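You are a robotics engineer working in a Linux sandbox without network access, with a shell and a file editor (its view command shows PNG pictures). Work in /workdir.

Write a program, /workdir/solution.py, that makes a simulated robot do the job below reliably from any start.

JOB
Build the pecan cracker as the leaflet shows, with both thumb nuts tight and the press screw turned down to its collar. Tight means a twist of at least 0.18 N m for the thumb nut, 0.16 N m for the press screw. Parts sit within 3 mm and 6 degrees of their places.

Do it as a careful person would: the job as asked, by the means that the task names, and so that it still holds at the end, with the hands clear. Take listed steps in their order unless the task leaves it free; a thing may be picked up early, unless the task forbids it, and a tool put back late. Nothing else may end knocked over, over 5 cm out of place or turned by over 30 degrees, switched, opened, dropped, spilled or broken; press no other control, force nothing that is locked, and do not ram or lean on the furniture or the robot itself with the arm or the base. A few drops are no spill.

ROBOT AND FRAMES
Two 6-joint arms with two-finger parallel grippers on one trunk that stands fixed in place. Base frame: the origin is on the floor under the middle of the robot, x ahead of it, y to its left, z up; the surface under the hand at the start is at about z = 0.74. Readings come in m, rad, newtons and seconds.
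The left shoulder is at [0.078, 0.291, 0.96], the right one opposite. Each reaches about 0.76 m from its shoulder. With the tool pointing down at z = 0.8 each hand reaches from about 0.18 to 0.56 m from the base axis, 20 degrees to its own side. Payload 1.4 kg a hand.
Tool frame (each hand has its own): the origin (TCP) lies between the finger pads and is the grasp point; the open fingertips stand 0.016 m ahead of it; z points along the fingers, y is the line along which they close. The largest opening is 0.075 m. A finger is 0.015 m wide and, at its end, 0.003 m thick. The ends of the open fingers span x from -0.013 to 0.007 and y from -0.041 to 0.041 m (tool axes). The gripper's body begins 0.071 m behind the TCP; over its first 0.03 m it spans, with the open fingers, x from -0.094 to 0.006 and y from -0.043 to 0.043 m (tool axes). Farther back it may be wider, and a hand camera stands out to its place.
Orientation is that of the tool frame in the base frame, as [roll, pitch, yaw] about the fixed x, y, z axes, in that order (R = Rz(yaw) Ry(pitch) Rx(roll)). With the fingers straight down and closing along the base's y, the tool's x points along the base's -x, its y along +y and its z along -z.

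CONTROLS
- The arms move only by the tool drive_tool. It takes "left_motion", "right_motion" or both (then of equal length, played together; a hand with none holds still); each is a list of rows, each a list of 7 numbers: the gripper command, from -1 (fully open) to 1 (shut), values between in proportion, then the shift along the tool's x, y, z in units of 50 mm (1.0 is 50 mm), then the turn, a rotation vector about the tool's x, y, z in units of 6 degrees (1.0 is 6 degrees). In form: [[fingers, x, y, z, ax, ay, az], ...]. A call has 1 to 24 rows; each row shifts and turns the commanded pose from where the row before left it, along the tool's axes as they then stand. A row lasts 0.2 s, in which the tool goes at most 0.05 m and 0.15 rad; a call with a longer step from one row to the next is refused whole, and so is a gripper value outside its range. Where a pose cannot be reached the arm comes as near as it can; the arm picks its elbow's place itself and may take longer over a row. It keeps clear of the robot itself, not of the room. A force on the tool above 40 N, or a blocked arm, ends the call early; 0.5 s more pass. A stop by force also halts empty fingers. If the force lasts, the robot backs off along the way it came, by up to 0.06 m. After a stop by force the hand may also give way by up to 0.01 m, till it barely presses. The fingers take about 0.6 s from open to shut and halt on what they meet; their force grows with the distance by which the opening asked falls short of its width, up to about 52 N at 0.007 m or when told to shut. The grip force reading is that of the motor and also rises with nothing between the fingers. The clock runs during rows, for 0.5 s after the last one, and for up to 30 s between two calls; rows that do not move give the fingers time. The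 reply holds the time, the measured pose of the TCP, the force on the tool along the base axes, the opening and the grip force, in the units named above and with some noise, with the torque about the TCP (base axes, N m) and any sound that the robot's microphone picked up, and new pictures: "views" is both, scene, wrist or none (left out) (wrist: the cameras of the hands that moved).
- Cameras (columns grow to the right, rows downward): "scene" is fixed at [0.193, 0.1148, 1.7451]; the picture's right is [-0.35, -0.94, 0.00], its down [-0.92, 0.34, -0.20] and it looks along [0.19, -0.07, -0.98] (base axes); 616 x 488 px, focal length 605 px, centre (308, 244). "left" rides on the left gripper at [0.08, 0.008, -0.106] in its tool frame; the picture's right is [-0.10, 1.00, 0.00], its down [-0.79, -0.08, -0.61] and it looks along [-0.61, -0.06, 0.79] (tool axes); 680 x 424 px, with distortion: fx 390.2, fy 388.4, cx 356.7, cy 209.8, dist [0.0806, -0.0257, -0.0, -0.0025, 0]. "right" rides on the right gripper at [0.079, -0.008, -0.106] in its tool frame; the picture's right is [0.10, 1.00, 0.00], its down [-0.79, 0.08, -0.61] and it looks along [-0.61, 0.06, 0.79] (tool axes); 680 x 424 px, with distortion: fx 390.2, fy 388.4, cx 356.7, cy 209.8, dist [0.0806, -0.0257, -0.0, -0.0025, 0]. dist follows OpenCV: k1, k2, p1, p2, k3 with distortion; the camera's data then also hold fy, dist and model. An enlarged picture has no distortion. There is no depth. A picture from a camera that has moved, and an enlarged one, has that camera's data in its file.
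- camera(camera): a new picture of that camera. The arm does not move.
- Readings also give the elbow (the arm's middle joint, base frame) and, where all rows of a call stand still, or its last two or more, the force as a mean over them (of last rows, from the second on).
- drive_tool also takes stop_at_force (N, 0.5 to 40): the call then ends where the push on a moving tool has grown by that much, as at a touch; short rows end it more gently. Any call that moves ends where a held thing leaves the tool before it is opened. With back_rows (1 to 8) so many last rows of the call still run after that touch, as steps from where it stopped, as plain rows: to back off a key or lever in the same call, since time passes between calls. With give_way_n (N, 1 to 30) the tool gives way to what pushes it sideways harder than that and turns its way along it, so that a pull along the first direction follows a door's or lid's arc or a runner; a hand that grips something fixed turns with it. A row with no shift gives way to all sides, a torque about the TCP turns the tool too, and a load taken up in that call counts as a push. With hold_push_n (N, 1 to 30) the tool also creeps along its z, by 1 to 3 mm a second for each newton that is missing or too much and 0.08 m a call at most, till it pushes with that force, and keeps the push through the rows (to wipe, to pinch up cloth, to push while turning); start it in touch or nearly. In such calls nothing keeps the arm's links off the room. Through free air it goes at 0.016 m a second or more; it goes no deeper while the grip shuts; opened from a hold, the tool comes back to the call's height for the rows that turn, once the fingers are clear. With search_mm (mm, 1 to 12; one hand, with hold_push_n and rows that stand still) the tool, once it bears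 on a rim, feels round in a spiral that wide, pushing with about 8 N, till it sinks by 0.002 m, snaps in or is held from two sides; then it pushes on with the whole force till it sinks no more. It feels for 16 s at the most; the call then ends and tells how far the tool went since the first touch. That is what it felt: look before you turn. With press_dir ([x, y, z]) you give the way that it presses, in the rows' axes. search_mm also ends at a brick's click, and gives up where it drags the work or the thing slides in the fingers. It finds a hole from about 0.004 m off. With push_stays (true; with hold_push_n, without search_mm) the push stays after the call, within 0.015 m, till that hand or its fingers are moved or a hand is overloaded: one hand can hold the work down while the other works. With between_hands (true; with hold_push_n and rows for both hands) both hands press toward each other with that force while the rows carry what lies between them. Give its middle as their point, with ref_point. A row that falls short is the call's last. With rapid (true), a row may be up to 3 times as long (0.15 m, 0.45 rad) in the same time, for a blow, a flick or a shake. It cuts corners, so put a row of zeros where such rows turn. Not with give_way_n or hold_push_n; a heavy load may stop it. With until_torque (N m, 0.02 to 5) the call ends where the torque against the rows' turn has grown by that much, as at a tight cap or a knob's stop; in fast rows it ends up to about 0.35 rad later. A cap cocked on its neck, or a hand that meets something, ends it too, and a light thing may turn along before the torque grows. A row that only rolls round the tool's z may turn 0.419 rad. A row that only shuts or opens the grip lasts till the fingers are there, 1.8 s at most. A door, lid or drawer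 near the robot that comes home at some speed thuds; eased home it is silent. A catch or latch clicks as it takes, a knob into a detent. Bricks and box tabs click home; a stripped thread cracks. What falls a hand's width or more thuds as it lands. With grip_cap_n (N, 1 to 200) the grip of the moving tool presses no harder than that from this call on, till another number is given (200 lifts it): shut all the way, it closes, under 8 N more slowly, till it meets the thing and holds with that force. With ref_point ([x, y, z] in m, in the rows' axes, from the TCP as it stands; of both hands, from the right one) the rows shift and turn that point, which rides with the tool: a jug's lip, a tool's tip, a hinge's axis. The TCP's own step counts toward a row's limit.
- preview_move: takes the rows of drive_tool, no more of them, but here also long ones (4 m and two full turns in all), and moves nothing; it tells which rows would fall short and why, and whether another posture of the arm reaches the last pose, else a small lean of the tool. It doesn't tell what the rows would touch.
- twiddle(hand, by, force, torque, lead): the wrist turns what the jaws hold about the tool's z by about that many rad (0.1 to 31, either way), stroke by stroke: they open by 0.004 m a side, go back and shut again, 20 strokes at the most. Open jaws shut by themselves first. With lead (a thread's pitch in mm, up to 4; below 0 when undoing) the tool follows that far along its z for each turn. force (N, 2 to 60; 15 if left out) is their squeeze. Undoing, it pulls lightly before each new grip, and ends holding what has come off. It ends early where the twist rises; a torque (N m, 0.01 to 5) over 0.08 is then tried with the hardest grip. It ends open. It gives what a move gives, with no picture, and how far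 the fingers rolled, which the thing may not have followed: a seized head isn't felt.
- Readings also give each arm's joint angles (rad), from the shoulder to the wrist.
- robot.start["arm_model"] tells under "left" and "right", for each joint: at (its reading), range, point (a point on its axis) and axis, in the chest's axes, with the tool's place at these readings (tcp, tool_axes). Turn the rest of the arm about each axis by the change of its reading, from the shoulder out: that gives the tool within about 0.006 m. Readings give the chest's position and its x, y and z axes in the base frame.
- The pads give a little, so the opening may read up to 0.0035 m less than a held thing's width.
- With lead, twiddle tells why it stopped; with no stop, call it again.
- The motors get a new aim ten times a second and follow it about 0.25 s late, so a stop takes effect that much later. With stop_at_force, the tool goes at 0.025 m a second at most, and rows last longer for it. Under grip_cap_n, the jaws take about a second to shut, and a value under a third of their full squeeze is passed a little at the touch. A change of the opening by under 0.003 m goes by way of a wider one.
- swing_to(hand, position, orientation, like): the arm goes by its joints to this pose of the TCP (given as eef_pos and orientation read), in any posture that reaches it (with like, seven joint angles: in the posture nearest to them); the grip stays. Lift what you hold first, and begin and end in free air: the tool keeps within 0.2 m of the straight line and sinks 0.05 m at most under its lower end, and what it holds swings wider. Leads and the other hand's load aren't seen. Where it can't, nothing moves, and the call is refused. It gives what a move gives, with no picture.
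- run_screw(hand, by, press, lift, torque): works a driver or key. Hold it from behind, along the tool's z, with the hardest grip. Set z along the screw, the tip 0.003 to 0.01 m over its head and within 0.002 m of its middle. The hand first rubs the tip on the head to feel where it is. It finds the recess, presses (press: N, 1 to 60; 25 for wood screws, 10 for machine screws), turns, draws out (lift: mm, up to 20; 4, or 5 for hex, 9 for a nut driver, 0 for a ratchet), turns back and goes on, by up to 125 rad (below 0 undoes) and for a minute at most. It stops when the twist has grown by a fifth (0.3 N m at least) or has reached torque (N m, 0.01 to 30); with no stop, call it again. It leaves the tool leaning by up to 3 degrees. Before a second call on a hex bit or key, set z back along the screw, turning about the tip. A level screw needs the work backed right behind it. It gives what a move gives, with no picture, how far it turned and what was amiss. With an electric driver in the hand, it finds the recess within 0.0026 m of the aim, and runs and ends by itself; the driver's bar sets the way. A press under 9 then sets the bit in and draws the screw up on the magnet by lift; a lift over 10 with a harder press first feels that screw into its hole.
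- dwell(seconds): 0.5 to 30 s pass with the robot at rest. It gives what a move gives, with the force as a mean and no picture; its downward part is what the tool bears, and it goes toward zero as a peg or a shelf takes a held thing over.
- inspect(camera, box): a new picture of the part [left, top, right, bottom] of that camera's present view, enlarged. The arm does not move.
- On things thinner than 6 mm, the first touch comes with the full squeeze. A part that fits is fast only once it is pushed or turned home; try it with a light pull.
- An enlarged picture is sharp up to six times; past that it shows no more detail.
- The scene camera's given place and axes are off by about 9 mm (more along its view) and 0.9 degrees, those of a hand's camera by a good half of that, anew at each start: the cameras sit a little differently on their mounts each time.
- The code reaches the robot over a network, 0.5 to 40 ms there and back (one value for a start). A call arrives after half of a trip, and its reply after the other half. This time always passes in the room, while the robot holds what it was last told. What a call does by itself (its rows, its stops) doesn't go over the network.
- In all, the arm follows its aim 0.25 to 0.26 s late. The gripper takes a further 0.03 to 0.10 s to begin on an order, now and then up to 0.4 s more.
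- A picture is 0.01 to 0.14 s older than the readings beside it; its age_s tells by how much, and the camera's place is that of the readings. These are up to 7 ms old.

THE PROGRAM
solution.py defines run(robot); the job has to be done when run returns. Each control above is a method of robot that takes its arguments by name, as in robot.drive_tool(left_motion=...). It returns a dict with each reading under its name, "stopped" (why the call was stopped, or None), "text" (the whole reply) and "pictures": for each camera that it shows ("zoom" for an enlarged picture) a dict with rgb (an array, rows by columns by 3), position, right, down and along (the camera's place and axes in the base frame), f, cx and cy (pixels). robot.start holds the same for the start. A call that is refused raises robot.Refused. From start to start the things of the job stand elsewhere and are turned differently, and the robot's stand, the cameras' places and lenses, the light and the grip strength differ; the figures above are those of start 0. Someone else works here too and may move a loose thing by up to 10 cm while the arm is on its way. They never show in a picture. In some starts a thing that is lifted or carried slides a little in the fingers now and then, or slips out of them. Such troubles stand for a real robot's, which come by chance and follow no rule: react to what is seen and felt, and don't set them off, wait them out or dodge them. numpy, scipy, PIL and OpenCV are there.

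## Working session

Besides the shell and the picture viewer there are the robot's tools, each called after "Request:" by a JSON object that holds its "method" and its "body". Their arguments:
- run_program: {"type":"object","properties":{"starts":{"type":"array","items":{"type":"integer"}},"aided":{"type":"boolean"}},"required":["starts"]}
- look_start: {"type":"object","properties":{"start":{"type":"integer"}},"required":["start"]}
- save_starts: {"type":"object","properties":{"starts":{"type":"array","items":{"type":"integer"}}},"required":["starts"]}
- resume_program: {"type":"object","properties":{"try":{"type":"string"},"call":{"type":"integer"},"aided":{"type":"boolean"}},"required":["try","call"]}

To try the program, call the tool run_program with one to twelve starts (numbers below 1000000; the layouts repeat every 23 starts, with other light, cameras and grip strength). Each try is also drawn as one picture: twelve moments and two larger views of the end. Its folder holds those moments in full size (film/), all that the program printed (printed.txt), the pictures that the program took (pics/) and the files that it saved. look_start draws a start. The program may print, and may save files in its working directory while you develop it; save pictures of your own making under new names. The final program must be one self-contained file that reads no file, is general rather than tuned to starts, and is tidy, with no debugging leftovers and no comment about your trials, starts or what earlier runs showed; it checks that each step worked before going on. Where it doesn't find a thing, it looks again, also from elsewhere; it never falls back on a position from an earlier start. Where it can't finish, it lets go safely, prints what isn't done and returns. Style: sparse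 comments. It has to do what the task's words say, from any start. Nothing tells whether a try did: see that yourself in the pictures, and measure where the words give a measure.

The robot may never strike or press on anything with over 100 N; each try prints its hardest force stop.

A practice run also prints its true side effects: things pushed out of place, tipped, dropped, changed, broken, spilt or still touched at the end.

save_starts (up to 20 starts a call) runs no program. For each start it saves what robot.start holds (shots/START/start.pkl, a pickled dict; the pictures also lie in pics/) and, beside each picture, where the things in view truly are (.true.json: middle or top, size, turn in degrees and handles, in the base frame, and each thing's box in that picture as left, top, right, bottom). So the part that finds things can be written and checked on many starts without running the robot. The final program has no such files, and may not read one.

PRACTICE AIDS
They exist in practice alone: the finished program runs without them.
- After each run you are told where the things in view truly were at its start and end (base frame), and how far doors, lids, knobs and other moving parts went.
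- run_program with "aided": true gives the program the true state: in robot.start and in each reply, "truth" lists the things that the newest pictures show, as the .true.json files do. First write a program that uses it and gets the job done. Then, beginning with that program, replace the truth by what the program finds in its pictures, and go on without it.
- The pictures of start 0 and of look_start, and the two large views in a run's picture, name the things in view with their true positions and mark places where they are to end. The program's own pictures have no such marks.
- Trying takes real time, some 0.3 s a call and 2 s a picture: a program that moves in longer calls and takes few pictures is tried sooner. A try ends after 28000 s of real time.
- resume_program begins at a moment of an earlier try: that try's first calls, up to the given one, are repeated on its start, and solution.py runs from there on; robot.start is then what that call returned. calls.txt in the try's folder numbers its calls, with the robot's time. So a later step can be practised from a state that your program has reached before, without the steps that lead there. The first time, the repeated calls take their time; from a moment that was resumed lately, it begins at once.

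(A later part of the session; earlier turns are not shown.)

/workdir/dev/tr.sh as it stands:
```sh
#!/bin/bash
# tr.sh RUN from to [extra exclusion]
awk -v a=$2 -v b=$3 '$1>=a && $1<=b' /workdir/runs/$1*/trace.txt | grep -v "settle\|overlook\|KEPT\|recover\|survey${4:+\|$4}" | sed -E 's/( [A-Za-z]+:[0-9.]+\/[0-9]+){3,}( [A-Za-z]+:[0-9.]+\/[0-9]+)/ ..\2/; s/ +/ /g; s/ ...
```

```bash
cd /workdir; ls runs | tail -6; diff <(cat dev/a_math.py dev/b_view.py dev/c_arm.py dev/d_plan.py dev/e_job.py dev/x_dev.py) solution.py && echo "solution.py = current dev build"; grep -n "def skim\|def mimics\|def expected" dev/*.py; sed -n 1,62p dev/e_job.py; grep -n "def sight" -A 16 dev/e_job.py
```

```text
035_start0
036_start0
037_start25
037_start26
037_start32
037_start34
solution.py = current dev build
dev/c_arm.py:343:        def expected(x=None):
dev/old_c_arm.py:258:        def expected(x=None):


# ---------------------------------------------------------------- finding things

class Scout:
    """Moves the hands through free air and keeps the map of the room true."""
    STANDING = [0.01, 0.01, 0.004, 0.006, 0.006, 0.2]
    UPENDED = [0.01, 0.01, 0.004, 0.04, 0.04, 0.2]
    FALLEN = [0.005, 0.005, 0.005, 0.2, 0.2, 0.2]
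    HELD = [0.003, 0.003, 0.003, 0.05, 0.05, 0.1]
    FITTED = [0.0015, 0.0015, 0.004, 0.03, 0.03, 0.2]
    GOOD = 0.55
    # Survey stations: x, y, z, heading, pitch. The right arm takes their mirror images.
    TOUR = [(0.34, 0.3, 1.02, -0.5, 0.1), (0.22, 0.3, 0.97, 0, -0.2), (0.22, 0.08, 0.97, 0, -0.2), (0.34, 0.2, 1.02, 0.5, 0.1),
            (0.42, 0.2, 1.02, -1, 0.2), (0.46, 0.1, 1.02, 0, 0.3), (0.46, 0.34, 1.02, 0, 0.3), (0.34, 0.3, 1.02, 1, 0.1)]
    # Calibration views of the base: turn, pitch, side lean.
    DANCE = [(0, 0.15, 0), (-0.6, 0.1, 0.15), (-1.2, 0, -0.2), (-0.4, -0.1, -0.2),
             (0.5, 0.25, 0.2), (1.2, 0, 0.15), (0.6, -0.1, -0.1), (0.1, 0.3, 0)]

    def __init__(self, robot):
        self.rig = Rig(robot)
        self.belief, self.arms = self.rig.belief, list(self.rig.arms.values())
        self.room, self.calibrated = Room(self.belief), []

    def ceiling(self, arm):
        return self.room.top() + Fingers.END + 0.03 + (arm.holds.HOLD if arm.holds else 0)

    def rise(self, arm):
        if arm.pose()[2, 3] < self.ceiling(arm) - 0.008:
            arm.glide(raised(arm, arm.pose(), self.ceiling(arm)), 0.012)

    def fly(self, arm, goal):
        """Goes over everything to a pose, keeping away from the far side of the table."""
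        self.rise(arm)
        z, here = self.ceiling(arm), arm.pose()
        stations = [raised(arm, T, z, 0.44) for T in (here, goal) if norm(T[:2, 3] - arm.shoulder) > 0.46
                    and abs(bearing(arm, goal[:3, 3]) - bearing(arm, here[:3, 3])) > 0.2]
        arm.swing(*(arm.solve(T) for T in (*stations, raised(arm, goal, z))))
        if goal[2, 3] < z and norm(gap(goal, arm.pose())[:2]) < 0.02:
            arm.glide(goal, 0.012)
        if norm(gap(goal, arm.pose())[:3]) > 0.025:
            raise Trouble(f'the {arm.side} arm did not get there')

    def park(self, arm):
        if not arm.parked:
            side = np.sign(arm.shoulder[1])
            self.fly(arm, rigid(hand_axes(0.8 * side), (0.22, 0.47 * side, 0.96)))
            arm.parked = True

    def make_way(self, arm):
        for other in self.arms:
            if other is not arm:
                self.park(other)

    def travel(self, arm, goal):
        self.make_way(arm)
        self.fly(arm, goal)

    def vantage(self, arm, point, heading, without=None):
        """A pose from which the hand's camera has a free view of a point, or None."""
        for turn, pitch in itertools.product((heading, bearing(arm, point), 0), rad([0, 10, -10, 20, -20, 30, 40])):
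            R = hand_axes(turn, pitch)
141:    def sight(self, eye, view=None):
142-        """Learns from a picture of the base. Tells whether it was where it should be; None if too little shows."""
143-        belief, view = self.belief, view or eye.view(self.room.parts())
144-        M = inv(eye.camera()) @ belief.base()
145-        doubt = np.sqrt(np.diag(belief.spread(lambda x: untwist(inv(M) @ inv(eye.camera(x)) @ belief.base(x)))))
146-        fits = [match(view, Base, M, 4 * doubt, (4, 3, 2, 2))] if doubt[:3].max() < 0.002 else []
147-        if not fits or fits[0].score < 0.7:
148-            fits.append(match(view, Base, M, [0.01] * 3 + [0.05] * 3, (14, 10, 6, 4, 3, 2, 2), 3 * doubt[:2].max()))
149-        fit = max(fits, key=Fit.evidence)
150-        if fit.seen < 15 or fit.seen < 40 and fit.score < self.GOOD:
151-            return None
152-        noise = np.linalg.inv(fit.info + 100 * np.eye(6)) + np.diag([1e-4] * 3 + [5e-4] * 3) ** 2
153-        return bool(fit.score > self.GOOD
154-                    and belief.learn(lambda x: untwist(inv(fit.M) @ inv(eye.camera(x)) @ belief.base(x)), noise, 60))
155-
156-    def watch_base(self, arm):
157-        """Takes a good look at the base, which may have been moved."""
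```

```bash
cd /workdir; for r in 032_start8 032_start10 032_start4 037_start25 037_start26 037_start34 030_start1 030_start5 030_start6; do echo -n "$r: "; grep -A1 " calibrate " runs/$r/trace.txt | grep -v calibrate | head -0; awk '/calibrate/{f=1} f&&/sight/{print $3,$4,$5,$(NF-14); f=0}' runs/$r/trace.txt | tr '\n' ';'; grep "fingers True\|fingers False" runs/$r/trace.txt | sed -E 's/.*\[([^]]*)\]$/\1/' | awk '{printf " roll %s", $NF}'; echo; done; dev/tr.sh 037_start32 500 530 'exam\|sight' | cut -c1-170
```

```text
032_start8: left 0.86/281 True 3.55;right 0.85/292 True 10.33; roll -0.45 roll -1.26
032_start10: left 0.90/302 True 2.92;right 0.88/277 True 0.4; roll 0.9 roll -3.35
032_start4: left 0.89/299 True 4.56;right 0.91/285 True -4.7; roll 1.13 roll 1.15
037_start25: left 0.91/287 True 0.91;right 0.82/286 True 0.77; roll -0.03 roll -0.2
037_start26: right 0.98/264 True 8.9;left 0.82/285 True 6.58; roll 1.11 roll -2.4
037_start34: right 0.91/288 True 1.78;left 0.95/302 True 10.69; roll 1.28 roll -3.14
030_start1: left 0.89/288 True 0.49;right 0.91/294 True 5.91; roll -0.64 roll 0.64
030_start5: right 0.92/286 True -1.55;left 0.88/288 True 2.26; roll 0.64 roll -1.27
030_start6: left 0.85/286 True -3.86;right 0.87/294 True -2.55; roll -1.3 roll 0.5
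 502 sink [ 60.57 0.13 115.82 -0.31 -0.51] h118  F [-4.1, -0.6, 1.5] T [-0.02, 0.0, 0.02] w 26.9/59.4
 505 feel_way_in [ 56.42 0.4 111.03 0.03 3.18] h118  F [-2.0, -1.1, -0.7] T [-0.12, 0.03, 0.07] w 26.8/59.3
 505 start_thread right T[447. -96. 876.] . 3.142
 506 trace 22 True [ 55.78 -3. 132.9 ] h-59  F [-3.0, -4.6, 3.8] T [-0.34, 0.54, 0.1] w 26.8/59.3
 508 let_go right
 511 tighten Nut[ 60. 0. 113.5] 0.060
 512 plan Grip(3.2 right p14 take119 put119 sw180)
 521 inspect model [ 60. 0. 113.5] seen [ 60. -1.11 113.27 -0.33 0.11 -0.98]
 524 shut 30 0.0266 26.4
 526 trace 23 True [ 58.89 -0.57 134.11] h-61  F [-7.0, -4.1, 1.6] T [0.04, 0.06, 0.08] w 26.5/26.3
 530 inspect model [ 60. -1.11 112.65] seen [ 59.59 0.16 113.35 1.42 0.86 177.67]
```

```bash
cd /workdir/dev; ls; wc -l a_math.py b_view.py c_arm.py d_plan.py e_job.py x_dev.py; cat mk.sh; cat x_dev.py
```

```text
a_math.py
b_view.py
b_view_v1.py
c_arm.py
cal.pkl
d_plan.py
data.py
dbg.py
e1.py
e10.py
e11.py
e12.py
e13.py
e14.py
e15.py
e16.py
e17.py
e18.py
e19.py
e2.py
e20.py
e21.py
e22.py
e3.py
e4.py
e5.py
e6.py
e7.py
e8.py
e9.py
e_job.py
ed.py
ex.py
kin0.py
lay.py
layouts.pkl
ld.py
lib0.py
lib1.py
mk.sh
mont.py
old_b_view.py
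old_c_arm.py
p1.py
p2.py
p3.py
p4.py
p5.py
p6.py
plot.py
st.py
t1.py
t10.py
t11.py
t12.py
t13.py
t14.py
t15.py
t16.py
t17.py
t18.py
t19.py
t2.py
t20.py
t21.py
t22.py
t23.py
t24.py
t25.py
t26.py
t27.py
t28.py
t29.py
t3.py
t30.py
t31.py
t32.py
t33.py
t34.py
t35.py
t36.py
t37.py
t38.py
t4.py
t40.py
t41.py
t42.py
t43.py
t44.py
t45.py
t46.py
t47.py
t48.py
t5.py
t6.py
t7.py
t8.py
t9.py
tr.sh
v1
v2
v3
v4
vis0.py
ws.py
x_dev.py
y_drop.py
y_exp.py
y_upend.py
   161 a_math.py
   577 b_view.py
   364 c_arm.py
   334 d_plan.py
   546 e_job.py
   124 x_dev.py
  2106 total
#!/bin/bash
cd /workdir/dev; cat a_math.py b_view.py c_arm.py d_plan.py e_job.py "$@" > ../solution.py; python3 -m pyflakes ../solution.py 2>/dev/null | head; python3 -c "import ast;ast.parse(open('/workdir/solution.py').read())"

# ---- development helpers
import pickle, time, copy, glob, traceback, functools
np.set_printoptions(precision=2, suppress=True, linewidth=250)
LOG, EXAM, OFFSET, DEPTH, TRUTH, JOB = [], [], [0], [0], {}, [None]
TR = open('trace.txt', 'w')
def ncall(): return len(LOG) + OFFSET[0]
def note(*a): print(f'{ncall():4d}' + ' ' * DEPTH[0], *a, file=TR, flush=True)
def mm(v):
    v = np.asarray(v); return np.r_[v[:3] * 1e3, np.degrees(v[3:])]
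def lag(arm):
    q = arm.chain.ik(arm.aim); return np.degrees(q - arm.q) if q is not None else None
_call = Rig.call
T0, LIMIT = time.time(), [2100]
class Abort(BaseException): pass
def _logged(self, name, **kw):
    if time.time() - T0 > LIMIT[0]: raise Abort()
    reply = _call(self, name, **kw)
    LOG.append(dict(name=name, kw=kw, r={k: v for k, v in self.reading.items() if k not in ('pictures', 'arm_model')}, x=self.belief.x.copy(),
                    arms={s: dict(q=a.q.copy(), aim=a.aim.copy(), cam=a.camera(), pose=a.pose(), hold=a.hold) for s, a in self.arms.items()}))
    if reply.get('stopped'): note('STOPPED', name, reply['stopped'])
    elif name != 'preview_move' and 'out of reach' in reply['text']: note('REACH', name, [l for l in reply['text'].split('\n') if 'out of reach' in l])
    snd = [l for l in reply['text'].split('\n') if 'sound' in l or 'heard' in l]
    if snd: note('SOUND', snd)
    return reply
Rig.call = _logged
_vinit = View.__init__
def _vi(self, p): _vinit(self, p); self.call = ncall()
View.__init__ = _vi
def nearest(job, p, z=False):
    ts = [t for t in job.rig.reading.get('truth', []) if 'centre' in t and 'pecan' != t['name']]
    return min(ts, key=lambda t: norm((np.array(t['centre']) - p)[:3 if z else 2]), default=None)
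def versus(job, shape, T):
    c = apply(T, shape.height / 2 * UP); t = nearest(job, c, True)
    return '' if t is None else f"| {t['name']} err {(c - t['centre']) * 1e3} tilt {t['tilt']} yaw {np.degrees(wrap(yaw_of(T) - rad(t['yaw'] + 30 * (shape is Screw)), getattr(shape, 'period', 0) or 1e-9)):.1f}"
def show(a):
    if isinstance(a, Eye): return a.side
    if isinstance(a, type): return a.__name__
    if isinstance(a, Thing): return f'{a.shape.__name__}{a.pose[:3, 3] * 1e3}'
    if isinstance(a, Grip): return f'Grip({a.cost:.1f} {a.arm.side} p{np.degrees(a.pitch):.0f} take{np.degrees(a.take):.0f} put{np.degrees(a.put):.0f} sw{np.degrees(a.sweep):.0f})'
    if isinstance(a, np.ndarray) and a.shape == (4, 4): return f'T{np.round(a[:3, 3] * 1e3)}'
    if isinstance(a, (list, tuple)): return ','.join(show(x) for x in a)
    if isinstance(a, (float, np.floating)): return f'{a:.3f}'
    if isinstance(a, (bool, np.bool_, int, type(None))): return str(a)
    return '.'
def wrapm(cls, name, before=True, after=None):
    f = getattr(cls, name)
    def g(self, *a, **k):
        if before: note(name, *map(show, a))
        DEPTH[0] += 1
        try: r = f(self, *a, **k)
        except Trouble as e:
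            if not getattr(e, 'told', 0): note('TROUBLE', e); e.told = 1
            raise
        finally: DEPTH[0] -= 1
        if after: after(self, r, *a, **k)
        return r
    setattr(cls, name, g)
FITS = []
_match = match
def match(view, shape, M, *a, **k):
    fit = _match(view, shape, M, *a, **k); FITS.append((view, shape, fit)); return fit
REF = []
_refine = refine
def refine(zoom, rough):
    r = _refine(zoom, rough); REF.append((zoom, rough, r)); return r
def _exam(job, r, eye, view, guesses, spans, spread=None):
    guess = guesses[0][1]; shapes = [g[0] for g in guesses]; guesses = [(s.__name__, T) for s, T in guesses]
    if REF:
        z, rough, (shape, fit) = REF.pop(); T = eye.camera() @ fit.M
        note('exam', eye.side, ' '.join(f'{s.__name__}:{f.score:.2f}/{f.seen}' for s, f in rough + [(shape, fit)]), 'OK' if r else 'NO', T[:3, 3] * 1e3, *(('ax', T[:3, 2], len(guesses)) if len(guesses) > 9 else ('d', mm(gap(T, guess)))), versus(job, shape, T))
        EXAM.append(dict(view=view.call, zoom=z.call, side=eye.side, shapes=[s.__name__ for s in shapes], shape=shape.__name__, cam=eye.camera(), guess=guess, guesses=guesses, spans=spans, spread=spread, M=fit.M, score=fit.score,
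                     blockers=[(s.__name__ if isinstance(s, type) else eye.width, p) for s, p in view.blockers], truth=nearest(job, apply(T, shape.height / 2 * UP), True), ok=bool(r)))
    else: note('exam', eye.side, shapes[0].__name__, 'nothing', f'{max(f.merit() for v, s, f in FITS):.2f}', guess[:3, 3] * 1e3)
    FITS.clear()
wrapm(Scout, 'examine', False, _exam)
def _sight(job, r, eye, view=None):
    f = FITS[-1][2]; FITS.clear(); b = job.belief
    note('sight', eye.side, f'{f.score:.2f}/{f.seen}', r, f"s{getattr(b, 'surprise', 0):.1f}", mm(untwist(inv(f.prior) @ f.M)), versus(job, Base, b.base()) if DEPTH[0] < 3 or not r else '')
wrapm(Scout, 'sight', False, _sight)
for n in ('survey', 'calibrate', 'overlook'): wrapm(Scout, n)
for n in ('fetch', 'pick', 'set_aside', 'insert', 'start_thread', 'tighten', 'mount', 'recover', 'confirm', 'let_go', 'check_seat'): wrapm(Job, n)
wrapm(Job, 'inspect', False, lambda j, r, arm, part: note('inspect', 'model', part.pose[:3, 3] * 1e3, 'seen', None if r is None else mm(untwist(r))))
wrapm(Job, 'pull_tight', False, lambda j, r, arm, tool, start: note('pull', r, [e['r'][arm.side + '_torque'][2] for e in itertools.takewhile(lambda e: 'grip_cap_n' not in e['kw'], LOG[::-1])][::-1]))
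for n in ('carrying', 'turning', 'righting'): wrapm(Planner, n, False, lambda p, r, *a: note('plan', show(r)))
wrapm(Planner, 'place_aside', False, lambda p, r, a: note('place', show(r), f'tilt {np.degrees(tilt_of(r)):.0f}'))
def state(arm):
    job = JOB[0]; T = arm.pose() @ (arm.hold if arm.holds else np.eye(4))
    return f"{mm(untwist(inv(job.belief.base()) @ T))[:5 if arm.holds else 3]} h{np.degrees(heading_of(arm.pose())):.0f} lag {lag(arm)} F {arm.read('contact_force')} T {arm.read('torque')} w {arm.width * 1e3:.1f}/{arm.read('gripper_force')}"
wrapm(Arm, 'settle', False, lambda a, r, goal, point=(0, 0, 0), *x, **k: note('settle', f'{r:.1f}', mm(gap(a.pose() @ shift(*point), goal @ shift(*point)))))
wrapm(Arm, 'learn_fingers', False, lambda a, r, v: note('fingers', r, len(v), f'{a.belief.surprise:.1f}', mm(a.belief.part(a.side, 0)), np.degrees(a.belief.part(a.side, 1))))
for n in ('sink', 'feel_way_in'): wrapm(Arm, n, False, lambda a, r, *x, n=n, **k: note(n, state(a)))
def _traced(a, r, poses, press=0, **k):
    if press or k or (a.holds and a.pose()[2, 3] < .88 and norm(a.pose()[:2, 3] - a.belief.base()[:2, 3]) < .08): note('trace', len(poses), r, state(a))
wrapm(Arm, 'trace', False, _traced)
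wrapm(Arm, 'fingers', False, lambda a, r, w, f=200: w or note('shut', f, a.width, a.read('gripper_force')))

class _P(pickle.Pickler):
    def persistent_id(self, o):
        if isinstance(o, type) and globals().get(o.__name__) is o and o.__module__ == Job.__module__: return o.__name__
        if o is JOB[0].rig.robot: return 'robot'
        if isinstance(o, dict) and 'rgb' in o: return 'none'
def keep(job):
    _P(open(f'state_{ncall()}.pkl', 'wb')).dump(job); note('KEPT', ncall())
def restore(robot, run, call):
    class U(pickle.Unpickler):
        def persistent_load(self, i): return robot if i == 'robot' else None if i == 'none' else globals()[i]
    OFFSET[0] = call
    job = JOB[0] = U(open(glob.glob(f'/workdir/runs/{run}*/state_{call}.pkl')[0], 'rb')).load()
    job.room.__dict__.setdefault('upset', job.room.__dict__.pop('strays', set()))
    return job
for n in ('fetch', 'insert', 'tighten'):
    def k(self, *a, f=getattr(Job, n)):
        keep(self); return f(self, *a)
    setattr(Job, n, k)
_build = Job.build
def _b(self):
    JOB[0] = self; t = time.process_time()
    try: _build(self)
    except Abort: print('ABORTED'); note('ABORTED')
    except Exception: note(traceback.format_exc()); raise
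    finally:
        note('END', self.rig.reading['clock'], 'cpu', time.process_time() - t); pickle.dump(dict(log=LOG, exam=EXAM), open('log.pkl', 'wb'))
Job.build = _b
```

```bash
cd /workdir/dev; cat a_math.py c_arm.py
```

```text
"""Builds the pecan cracker: anvil cup, bridge, two thumb nuts, press screw."""
import functools
import itertools
import math
from dataclasses import dataclass

import cv2
import numpy as np
from scipy.spatial.transform import Rotation

rad = np.radians
norm = np.linalg.norm
UP = np.array([0.0, 0.0, 1.0])
DOWN = np.diag([-1.0, 1.0, -1.0])


class Trouble(Exception):
    """A step did not come out as it should."""
    WEIGHT = 1


class Lost(Trouble):
    """A search of the whole table found nothing."""
    WEIGHT = 3


# ---------------------------------------------------------------- rigid motions

def rot(v):
    x, y, z = v
    a = math.sqrt(x * x + y * y + z * z)
    K = np.array([[0, -z, y], [z, 0, -x], [-y, x, 0.0]])
    if a < 1e-9:
        return np.eye(3) + K
    return np.eye(3) + math.sin(a) / a * K + (1 - math.cos(a)) / a ** 2 * K @ K


def rotvec(R):
    return Rotation.from_matrix(R).as_rotvec()


def rz(a):
    return rot([0, 0, a])


def rigid(R=np.eye(3), p=(0, 0, 0)):
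    T = np.eye(4)
    T[:3, :3], T[:3, 3] = R, p
    return T


def shift(x=0.0, y=0.0, z=0.0):
    return rigid(p=(x, y, z))


def inv(T):
    return rigid(T[:3, :3].T, -T[:3, :3].T @ T[:3, 3])


def apply(T, X):
    return np.asarray(X, float) @ T[:3, :3].T + T[:3, 3]


def twist(x):
    return rigid(rot(x[3:]), x[:3])


def untwist(T):
    return np.r_[T[:3, 3], rotvec(T[:3, :3])]


def gap(A, B):
    """Shift and turn that lead from pose B to pose A, in the room's axes."""
    return np.r_[A[:3, 3] - B[:3, 3], rotvec(A[:3, :3] @ B[:3, :3].T)]


def wrap(a, period=2 * np.pi):
    return (a + period / 2) % period - period / 2


def yaw_of(T):
    return math.atan2(T[1, 0], T[0, 0])


def tilt_of(T):
    return math.acos(np.clip(T[2, 2], -1, 1))


def upright(T):
    return rigid(rz(yaw_of(T)), T[:3, 3])


def heading_of(tool):
    return math.atan2(-tool[1, 0], -tool[0, 0])


def spun(T, pivot, by):
    """T turned about the upright line through a point."""
    return rigid(rz(by), pivot - rz(by) @ pivot) @ T


def hand_axes(heading, pitch=0.0, side=0.0):
    """Fingers down, the camera facing `heading`; pitch swings the fingers that way."""
    return rz(heading) @ rot([0, -pitch, 0]) @ rot([side, 0, 0]) @ DOWN


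class Chain:
    """Kinematics of one arm, from the model that the robot gives."""
    JOINTS = [0, 1, 3, 4, 5, 6]
    SQUARE = np.array([0, 0, np.pi / 2, 0, np.pi / 2, 0])

    def __init__(self, model, chest):
        pick = self.JOINTS
        self.at = np.array(model['at'])[pick]
        self.limits = np.array(model['range'])[pick]
        self.points = apply(chest, np.array(model['point'])[pick])
        axes = np.array(model['axis'])[pick] @ chest[:3, :3].T
        self.axes = axes / norm(axes, axis=1, keepdims=True)
        u, _, v = np.linalg.svd(np.array(model['tool_axes']).T)
        self.tool = chest @ rigid(u @ v, model['tcp'])
        self.square = tool, axes, points = self.frames(self.SQUARE)
        self.wrist = apply(inv(tool), points[5] + axes[5] * (axes[5] @ (points[4] - points[5])))

    def frames(self, q):
        R, t = np.eye(3), np.zeros(3)
        axes, points = np.empty((6, 3)), np.empty((6, 3))
        for i in range(6):
            axes[i], points[i] = R @ self.axes[i], R @ self.points[i] + t
            R = R @ rot(self.axes[i] * (q[i] - self.at[i]))
            t = points[i] - R @ self.points[i]
        return rigid(R, t) @ self.tool, axes, points

    def fk(self, q):
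        return self.frames(q)[0]

    def jacobian(self, q, point=None):
        T, axes, points = self.frames(q)
        return np.vstack([np.cross(axes, (T[:3, 3] if point is None else point) - points).T, axes.T])

    def ik(self, T, margin=0.0):
        """The elbow-up joint angles for a tool pose, or None."""
        tool, axes, points = self.square
        foot = points[0]
        wrist = apply(T, self.wrist) - foot
        bearing = math.atan2(wrist[1], wrist[0])
        R = rz(-bearing) @ T[:3, :3] @ tool[:3, :3].T
        pitch, side, spin = math.atan2(-R[2, 0], R[0, 0]), math.asin(np.clip(R[1, 0], -1, 1)), math.atan2(-R[1, 2], R[1, 1])
        shoulder, elbow, knuckle, middle = (complex(p[0] - foot[0], p[2] - foot[2])
                                            for p in (*points[1:4], apply(tool, self.wrist)))
        upper, fore = elbow - shoulder, knuckle - elbow
        span = complex(norm(wrist[:2]), wrist[2]) - (middle - knuckle) * np.exp(-1j * pitch) - shoulder
        bend = (abs(span) ** 2 + abs(upper) ** 2 - abs(fore) ** 2) / (2 * abs(span) * abs(upper))
        if abs(bend) > 0.998:
            return None
        first = span / abs(span) * abs(upper) * np.exp(1j * math.acos(bend))
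        a, b = -np.angle(first / upper), -np.angle((span - first) / fore)
        turns = [bearing * axes[0, 2], a, b - a, wrap(pitch - b), side * axes[4, 2], spin * axes[5, 0]]
        q = self.SQUARE + turns
        inside = (q > self.limits[:, 0] + margin) & (q < self.limits[:, 1] - margin)
        return q if inside.all() else None


# ---------------------------------------------------------------- what the pictures have told

class Belief:
    """A Kalman filter for the errors of joints and camera mounts, and for the base's place."""
    FIRST = {'left': 0, 'right': 33, 'scene': 66}
    BASE, TABLE = slice(72, 75), 75
    FLEX = rad([0, 3, 1, 7, 7, 0])
    PLAY = rad([0.14, 0.04, 0.0, 0.0, 0.08, 0.06])
    SLACK = rad([0.07, 0.05, 0.05, 0.06, 0.06, 0.05])

    def __init__(self):
        arm = np.r_[[0.006] * 3, rad([0.7] * 3), rad([0.8, 1, 1, 2, 2, 3]), self.SLACK, self.SLACK, self.FLEX / 2,
                    0.002, 0.002, 0.003]
        self.P = np.diag(np.r_[arm, arm, 0.009, 0.009, 0.015, rad([0.9] * 3), 1, 1, 1, 0.002] ** 2)
        self.x = np.zeros(len(self.P))
        self.x[self.TABLE] = 0.74

    def part(self, camera, k, x=None):
        """Block k of a camera's errors: mount, joint offsets, gear play, passing slack, flex, root."""
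        first = self.FIRST[camera] + 6 * k
        return (self.x if x is None else x)[first:first + 6]

    @property
    def table(self):
        return self.x[self.TABLE]

    def base(self, x=None):
        x = self.x if x is None else x
        bx, by, yaw = x[self.BASE]
        return rigid(rz(yaw), (bx, by, x[self.TABLE]))

    def place_base(self, pose):
        """Forgets where the base was, and takes a rough new place that is turned the same way round."""
        self.x[self.BASE] = *pose[:2, 3], self.x[self.BASE][2] + wrap(yaw_of(pose) - self.x[self.BASE][2], np.pi)
        self.P[self.BASE], self.P[:, self.BASE] = 0, 0
        self.P[self.BASE, self.BASE] = np.diag([0.02, 0.02, 0.15]) ** 2

    def fade_slack(self, side, moved):
        first = self.FIRST[side] + 18
        at, keep = slice(first, first + 6), np.exp(-np.abs(moved) / rad(1.0))
        self.x[at] *= keep
        self.P[at] *= keep[:, None]
        self.P[:, at] *= keep
        self.P[at, at] += np.diag((1 - keep ** 2) * self.SLACK ** 2)

    def slopes(self, f, x):
        y = f(x)
        return y, np.stack([(f(x + 1e-6 * e) - y) / 1e-6 for e in np.eye(len(x))], 1)

    def spread(self, f):
        H = self.slopes(f, self.x)[1]
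        return H @ self.P @ H.T

    def learn(self, residual, noise, gate=np.inf):
        """Takes in one observation, unless it is too surprising."""
        x = self.x
        for _ in range(3):
            r, H = self.slopes(residual, x)
            r += H @ (self.x - x)
            S = H @ self.P @ H.T + noise
            K = np.linalg.solve(S, H @ self.P).T
            x, before = self.x - K @ r, x
            if np.abs(x - before).max() < 0.003:
                break
        self.surprise = r @ np.linalg.solve(S, r)
        if self.surprise > gate:
            return False
        A = np.eye(len(x)) - K @ H
        self.x, self.P = x, A @ self.P @ A.T + K @ noise @ K.T
        return True


# ---------------------------------------------------------------- cameras and arms

class Eye:
    """The fixed camera over the table."""
    ERROR = 0.025

    def __init__(self, rig, side):
        self.rig, self.side, self.belief = rig, side, rig.belief
        self.mount = View(rig.first_picture(side)).stated

    def lens(self, x=None):
        return self.mount @ twist(self.belief.part(self.side, 0, x))

    def camera(self, x=None):
        return self.lens(x)

    def carried(self):
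        return []

    def blockers(self, known):
        """What may hide things from this camera, in its frame; `known` are shapes placed in the room."""
        back = inv(self.camera())
        return [(shape, back @ pose) for shape, pose in [*known, *self.carried()]]

    def view(self, known=()):
        view = View(self.rig.call('camera', camera=self.side)['pictures'][self.side])
        view.blockers = self.blockers(known)
        return view

    def zoom(self, view, shape, M):
        """An enlarged picture of a shape whose pose is given in the camera's frame."""
        point, radius = apply(M, shape.height / 2 * UP), max(1.3 * shape.radius + 0.006, 0.65 * shape.height)
        half = np.array([view.w / view.h, 1]) * np.clip(view.f[0] * radius / point[2], view.h / 11, view.h / 2.4)
        middle = np.clip(view.project(point), half, [view.w, view.h] - half)
        corners = [int(v) for v in np.r_[middle - half, middle + half]]
        zoom = View(self.rig.call('inspect', camera=self.side, box=corners)['pictures']['zoom'])
        zoom.blockers = view.blockers
        return zoom


class Arm(Eye):
    """One arm, steered by its true poses. It keeps track of the pose that the robot was told."""
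    ERROR = 0.008
    OPENING, STRAIGHT = 0.075, 0.4
    FRICTION = rad([0.45, 1.55, 0.95, 0.8, 0.8, 0.8])
    LAG = np.array([-FRICTION, FRICTION]) - rad([0, 0.3, 0.13, 0, 0, 0])
    SCATTER = rad([0.12, 0.2, 0.3, 0.23, 0.12, 0.14])
    STIFFNESS = np.array([80, 80, 80, 10, 10, 10])
    SUBSETS = [np.flatnonzero([k >> j & 1 for j in range(6)]) for k in range(1, 64)]

    def __init__(self, rig, side):
        super().__init__(rig, side)
        start = rig.reading
        self.chain = Chain(start['arm_model'][side], rigid(np.array(start['chest axes']).T, start['chest position']))
        self.shoulder = self.chain.points[0, :2]
        self.q, self.flank, self.grip = self.joints(), np.zeros(6), -1.0
        self.aim, self.load = self.chain.fk(self.q), self.levers(self.q)
        self.mount, self.lag, self.shove = inv(self.aim) @ self.mount, self.LAG.copy(), np.full((2, 6), 0.85)
        self.holds, self.hold, self.parked = None, np.eye(4), False

    def read(self, name):
        return self.rig.reading[f'{self.side}_{name}']

    @property
    def width(self):
        return self.read('gripper_width')

    def joints(self):
        """The joint readings, refined by the finer reading of the tool's place."""
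        q = np.array(self.read('joint angles'))[Chain.JOINTS]
        T = rigid(Rotation.from_euler('xyz', self.read('orientation')).as_matrix(), self.read('eef_pos'))
        w = 1 / np.array([5e-5] * 3 + [4e-4] * 3)
        A = np.vstack([self.chain.jacobian(q) * w[:, None], np.eye(6) / 6e-4])
        return q + np.linalg.lstsq(A, np.r_[gap(T, self.chain.fk(q)) * w, np.zeros(6)], rcond=None)[0]

    def update(self):
        q = self.joints()
        moved = np.where(np.abs(q - self.q) > rad(0.04), q - self.q, 0)
        self.q, self.flank = q, np.clip(self.flank + moved / rad(0.12), -1, 1)
        self.load = self.levers(q)
        self.belief.fade_slack(self.side, moved)

    def levers(self, q):
        """By how much the hand's weight has a longer lever on each joint than usual."""
        T, axes, points = self.chain.frames(q)
        d = apply(T, [-0.044, 0, -0.12]) - points
        return axes[:, 1] * d[:, 0] - axes[:, 0] * d[:, 1] - [0, 0.4, 0.3, 0.04, 0, 0]

    def offsets(self, levers, x=None):
        return self.belief.part(self.side, 1, x) + (Belief.FLEX + self.belief.part(self.side, 4, x)) * levers

    def true_joints(self, x=None):
        play, slack = (self.belief.part(self.side, k, x) for k in (2, 3))
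        return self.q + self.offsets(self.load, x) - (Belief.PLAY + play) * self.flank + slack

    def pose(self, x=None):
        return shift(*self.belief.part(self.side, 5, x)[:3]) @ self.chain.fk(self.true_joints(x))

    def camera(self, x=None):
        return self.pose(x) @ self.lens(x)

    def carried(self):
        return [(Fingers(self.width), self.pose())] + [(self.holds, self.pose() @ self.hold)] * bool(self.holds)

    def solve(self, T, margin=0.05):
        """The joint readings at which the tool is truly at T, or None."""
        q = self.chain.ik(shift(*-self.belief.part(self.side, 5)[:3]) @ T)
        if q is None:
            return None
        q = q - self.offsets(self.levers(q))
        low, high = self.chain.limits.T
        return q if np.all((q > low + margin) & (q < high - margin)) and q[2] > self.STRAIGHT + margin else None

    def row(self, step):
        return [float(v) for v in (self.grip, *step[:3] / 0.05, *step[3:] / rad(6))]

    def drive(self, rows, **options):
        return self.rig.call('drive_tool', **{f'{self.side}_motion': rows}, **options)

    def send(self, aims, **stops):
        """Plays joint aims, one row each where the step allows it. Tells whether they were played to the end."""
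        rows, poses, T, self.parked = [], [], self.aim, False
        for q in aims:
            whole = untwist(inv(T) @ self.chain.fk(q))
            n = math.ceil(max(norm(whole[:3]) / 0.049, norm(whole[3:]) / 0.149, 1e-6))
            for k in range(n):
                step = np.r_[rot(-whole[3:] * k / n) @ whole[:3], whole[3:]] / n
                T = T @ twist(step)
                rows.append(self.row(step))
                poses.append(T)
        for i in range(0, len(rows), 24):
            reply = self.drive(rows[i:i + 24], **stops)
            self.aim = poses[i:i + 24][-1]
            if reply['stopped'] or 'out of reach' in reply['text']:
                self.anchor()
                if 'left the tool' in reply['text']:
                    self.holds = None
                if reply['stopped'] and not (stops and 'torque' in reply['stopped']):
                    raise Trouble(f"the {self.side} arm was {reply['stopped']}")
                return False
        return True

    def passes(self, stations):
        """Whether the robot would let the arm go by these joint positions."""
        rows, T, q = [], self.aim, self.q
        for goal in stations:
            for s in np.arange(1, 9) / 8:
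                U = self.chain.fk(self.ahead(q + (goal - q) * s, np.sign(goal - q)))
                rows.append(self.row(untwist(inv(T) @ U)))
                T = U
            q = goal
        return 'every row is in reach' in self.rig.call('preview_move', **{f'{self.side}_motion': rows})['text']

    def anchor(self):
        """Tells the robot a known pose: the one at which the arm stands."""
        self.aim = self.chain.fk(self.ahead(self.q, 0))
        self.rig.call('swing_to', hand=self.side, position=self.aim[:3, 3].tolist(),
                      orientation=Rotation.from_matrix(self.aim[:3, :3]).as_euler('xyz').tolist())

    def strain(self, q):
        """The joints' friction relative to the usual; the shoulder's grows with the arm's reach."""
        return np.r_[1, norm(self.chain.fk(q)[:2, 3] - self.shoulder) / 0.4, 1, 1, 1, 1]

    def ahead(self, q, way):
        """The aims at which the joints reach q against friction, when they move in the given ways."""
        return q + self.strain(q) * (self.lag.mean(0) + way * (self.lag[1] - self.lag[0]) / 2)

    def follow(self, path, press=0.0, **stops):
        """Runs along joint positions, leading each joint by its friction and by the press that is wanted."""
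        aims, behind, band = [], self.q, rad(0.15)
        for q in path:
            behind = np.clip(behind, q - band, q + band)
            way, bend = (q - behind) / band, -press * self.chain.jacobian(q)[2] / self.STIFFNESS
            if not aims:
                aims.append(self.ahead(self.q, 0.6 * way) + bend)
            aims.append(self.ahead(q, way) + bend)
        return self.send(aims + aims[-1:], **stops)

    def trace(self, poses, press=0.0, **stops):
        path = [self.solve(T, 0.01) for T in poses]
        if any(q is None for q in path):
            raise Trouble(f'the way is out of reach of the {self.side} arm')
        return self.follow(path, press, **stops)

    def glide(self, goal, step=0.02, start=None, press=0.0):
        """Moves the tool in a straight line."""
        start = self.pose() if start is None else start
        way = gap(goal, start)
        n = math.ceil(max(norm(way[:3]) / step, norm(way[3:]) / min(0.12, 8 * step), 1))
        self.trace([rigid(rot(way[3:] * s) @ start[:3, :3], start[:3, 3] + way[:3] * s)
                    for s in np.arange(1, n + 1) / n], press)

    def swing(self, *stations):
        """Moves by the joints from station to station, without sagging between them."""
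        path, start = [], self.q
        for goal in stations:
            n = math.ceil(np.abs((goal - start) / [0.08, 0.08, 0.1, 0.1, 0.1, 0.1]).max()) + 3
            low, high = (self.chain.fk(q)[2, 3] for q in (start, goal))
            for s in (1 - np.cos(np.pi * np.arange(1, n + 1) / n)) / 2:
                q = start + (goal - start) * s
                q[1] += max(low + (high - low) * s - self.chain.fk(q)[2, 3], 0) / self.chain.jacobian(q)[2, 1]
                path.append(q)
            start, leg = goal, goal - start
        if self.follow(path):
            short = np.clip((start - self.q) / self.strain(start), -rad(0.5), rad(0.5))
            for j in np.flatnonzero(np.abs(leg) > rad(4)):
                self.lag[int(leg[j] > 0), j] += 0.2 * short[j]

    def nudge(self, change):
        """A small step of some joints; the aim shakes so that they do not stick."""
        way, q = np.sign(change), self.q
        which = (way > 0).astype(int), np.arange(6)
        push = way * self.shove[which]
        if not self.send([self.ahead(q, 0.7 * push)] + [self.ahead(q + change, k * push) for k in (1.3, 0.7, 1.3, 0.7, 0.7)]):
            return False
        moved = (self.q - q) * way
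        more = 0.6 * (np.abs(change) - moved) / self.FRICTION + 0.1 * (moved < np.minimum(rad(0.1), np.abs(change) / 2))
        self.shove[which] = np.clip(self.shove[which] + np.clip(more, -0.3, 0.4), 0.4, 1.7)
        return True

    def settle(self, goal, point=(0, 0, 0), slack=(0.0005, 0.001, 0.012, 0.012), tries=8):
        """Brings a point of the tool to its place, within a slack across, in height, in tilt and in turn."""
        across, height, tilt, turn = slack
        self.shove += 0.2 * (0.85 - self.shove)
        for left in range(tries, -1, -1):
            here = self.pose() @ shift(*point)
            J = self.chain.jacobian(self.true_joints(), here[:3, 3])
            W = np.eye(6)
            W[:2, 2] = -J[:2, 1] / J[2, 1]
            W /= np.array([across, across, height, tilt, tilt, turn])[:, None]
            miss, J = W @ gap(goal @ shift(*point), here), W @ J
            if norm(miss) < 1.2 or not left:
                return norm(miss)
            options = []
            for joints in self.SUBSETS:
                change = np.zeros(6)
                change[joints] = np.linalg.lstsq(J[:, joints], miss, rcond=None)[0]
                scatter = np.sum((J * self.SCATTER)[:, joints] ** 2)
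                options.append((np.sum((miss - J @ change) ** 2) + 0.35 * scatter, change))
            cost, change = min(options, key=lambda o: o[0])
            if cost > 0.7 * miss @ miss:
                return norm(miss)
            taken_up = (Belief.PLAY + self.belief.part(self.side, 2)) * (np.sign(change) - self.flank)
            if not self.nudge(np.where(change != 0, change + taken_up, 0)):
                return norm(miss)

    def hover(self, goal, height):
        """The pose from which the shoulder alone lowers the tool to `goal`."""
        way = self.chain.jacobian(self.true_joints(), goal[:3, 3])[:, 1]
        way *= height / way[2]
        return rigid(rot(way[3:]) @ goal[:3, :3], goal[:3, 3] + way[:3])

    def sink(self, by):
        change = np.eye(6)[1] * -by / self.chain.jacobian(self.q)[2, 1]
        self.follow([self.q + change * s for s in np.arange(1, 6) / 5])

    def feel_way_in(self):
        """Lets the robot press down and feel round, for a part that has caught on an edge."""
        self.anchor()
        self.drive([self.row(np.zeros(6))] * 4, hold_push_n=10, search_mm=3, press_dir=(-self.pose()[2, :3]).tolist())
        self.anchor()

    def fingers(self, width, force=200):
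        self.grip = float(np.clip(1 - 2 * width / self.OPENING, -1, 1))
        reply = self.drive([self.row(np.zeros(6))] * (2 if width else 4), grip_cap_n=force)
        if reply['stopped'] or 'out of reach' in reply['text']:
            self.anchor()

    def learn_fingers(self, views):
        def expected(x=None):
            return views[0].project(apply(inv(self.lens(x)), Fingers.tips(self.width)))
        tips = fingertips(views, expected())
        return tips is not None and self.belief.learn(lambda x: (expected(x) - tips).ravel(), 0.4 * np.eye(4), 25)


class Rig:
    def __init__(self, robot):
        self.robot, self.reading, self.belief = robot, dict(robot.start), Belief()
        self.arms = {}
        self.scene = Eye(self, 'scene')
        self.arms = {side: Arm(self, side) for side in ('left', 'right')}

    def call(self, name, **arguments):
        reply = getattr(self.robot, name)(**arguments)
        self.reading.update(reply)
        for arm in self.arms.values():
            arm.update()
        return reply

    def first_picture(self, camera):
        return self.robot.start['pictures'].get(camera) or self.call('camera', camera=camera)['pictures'][camera]
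```

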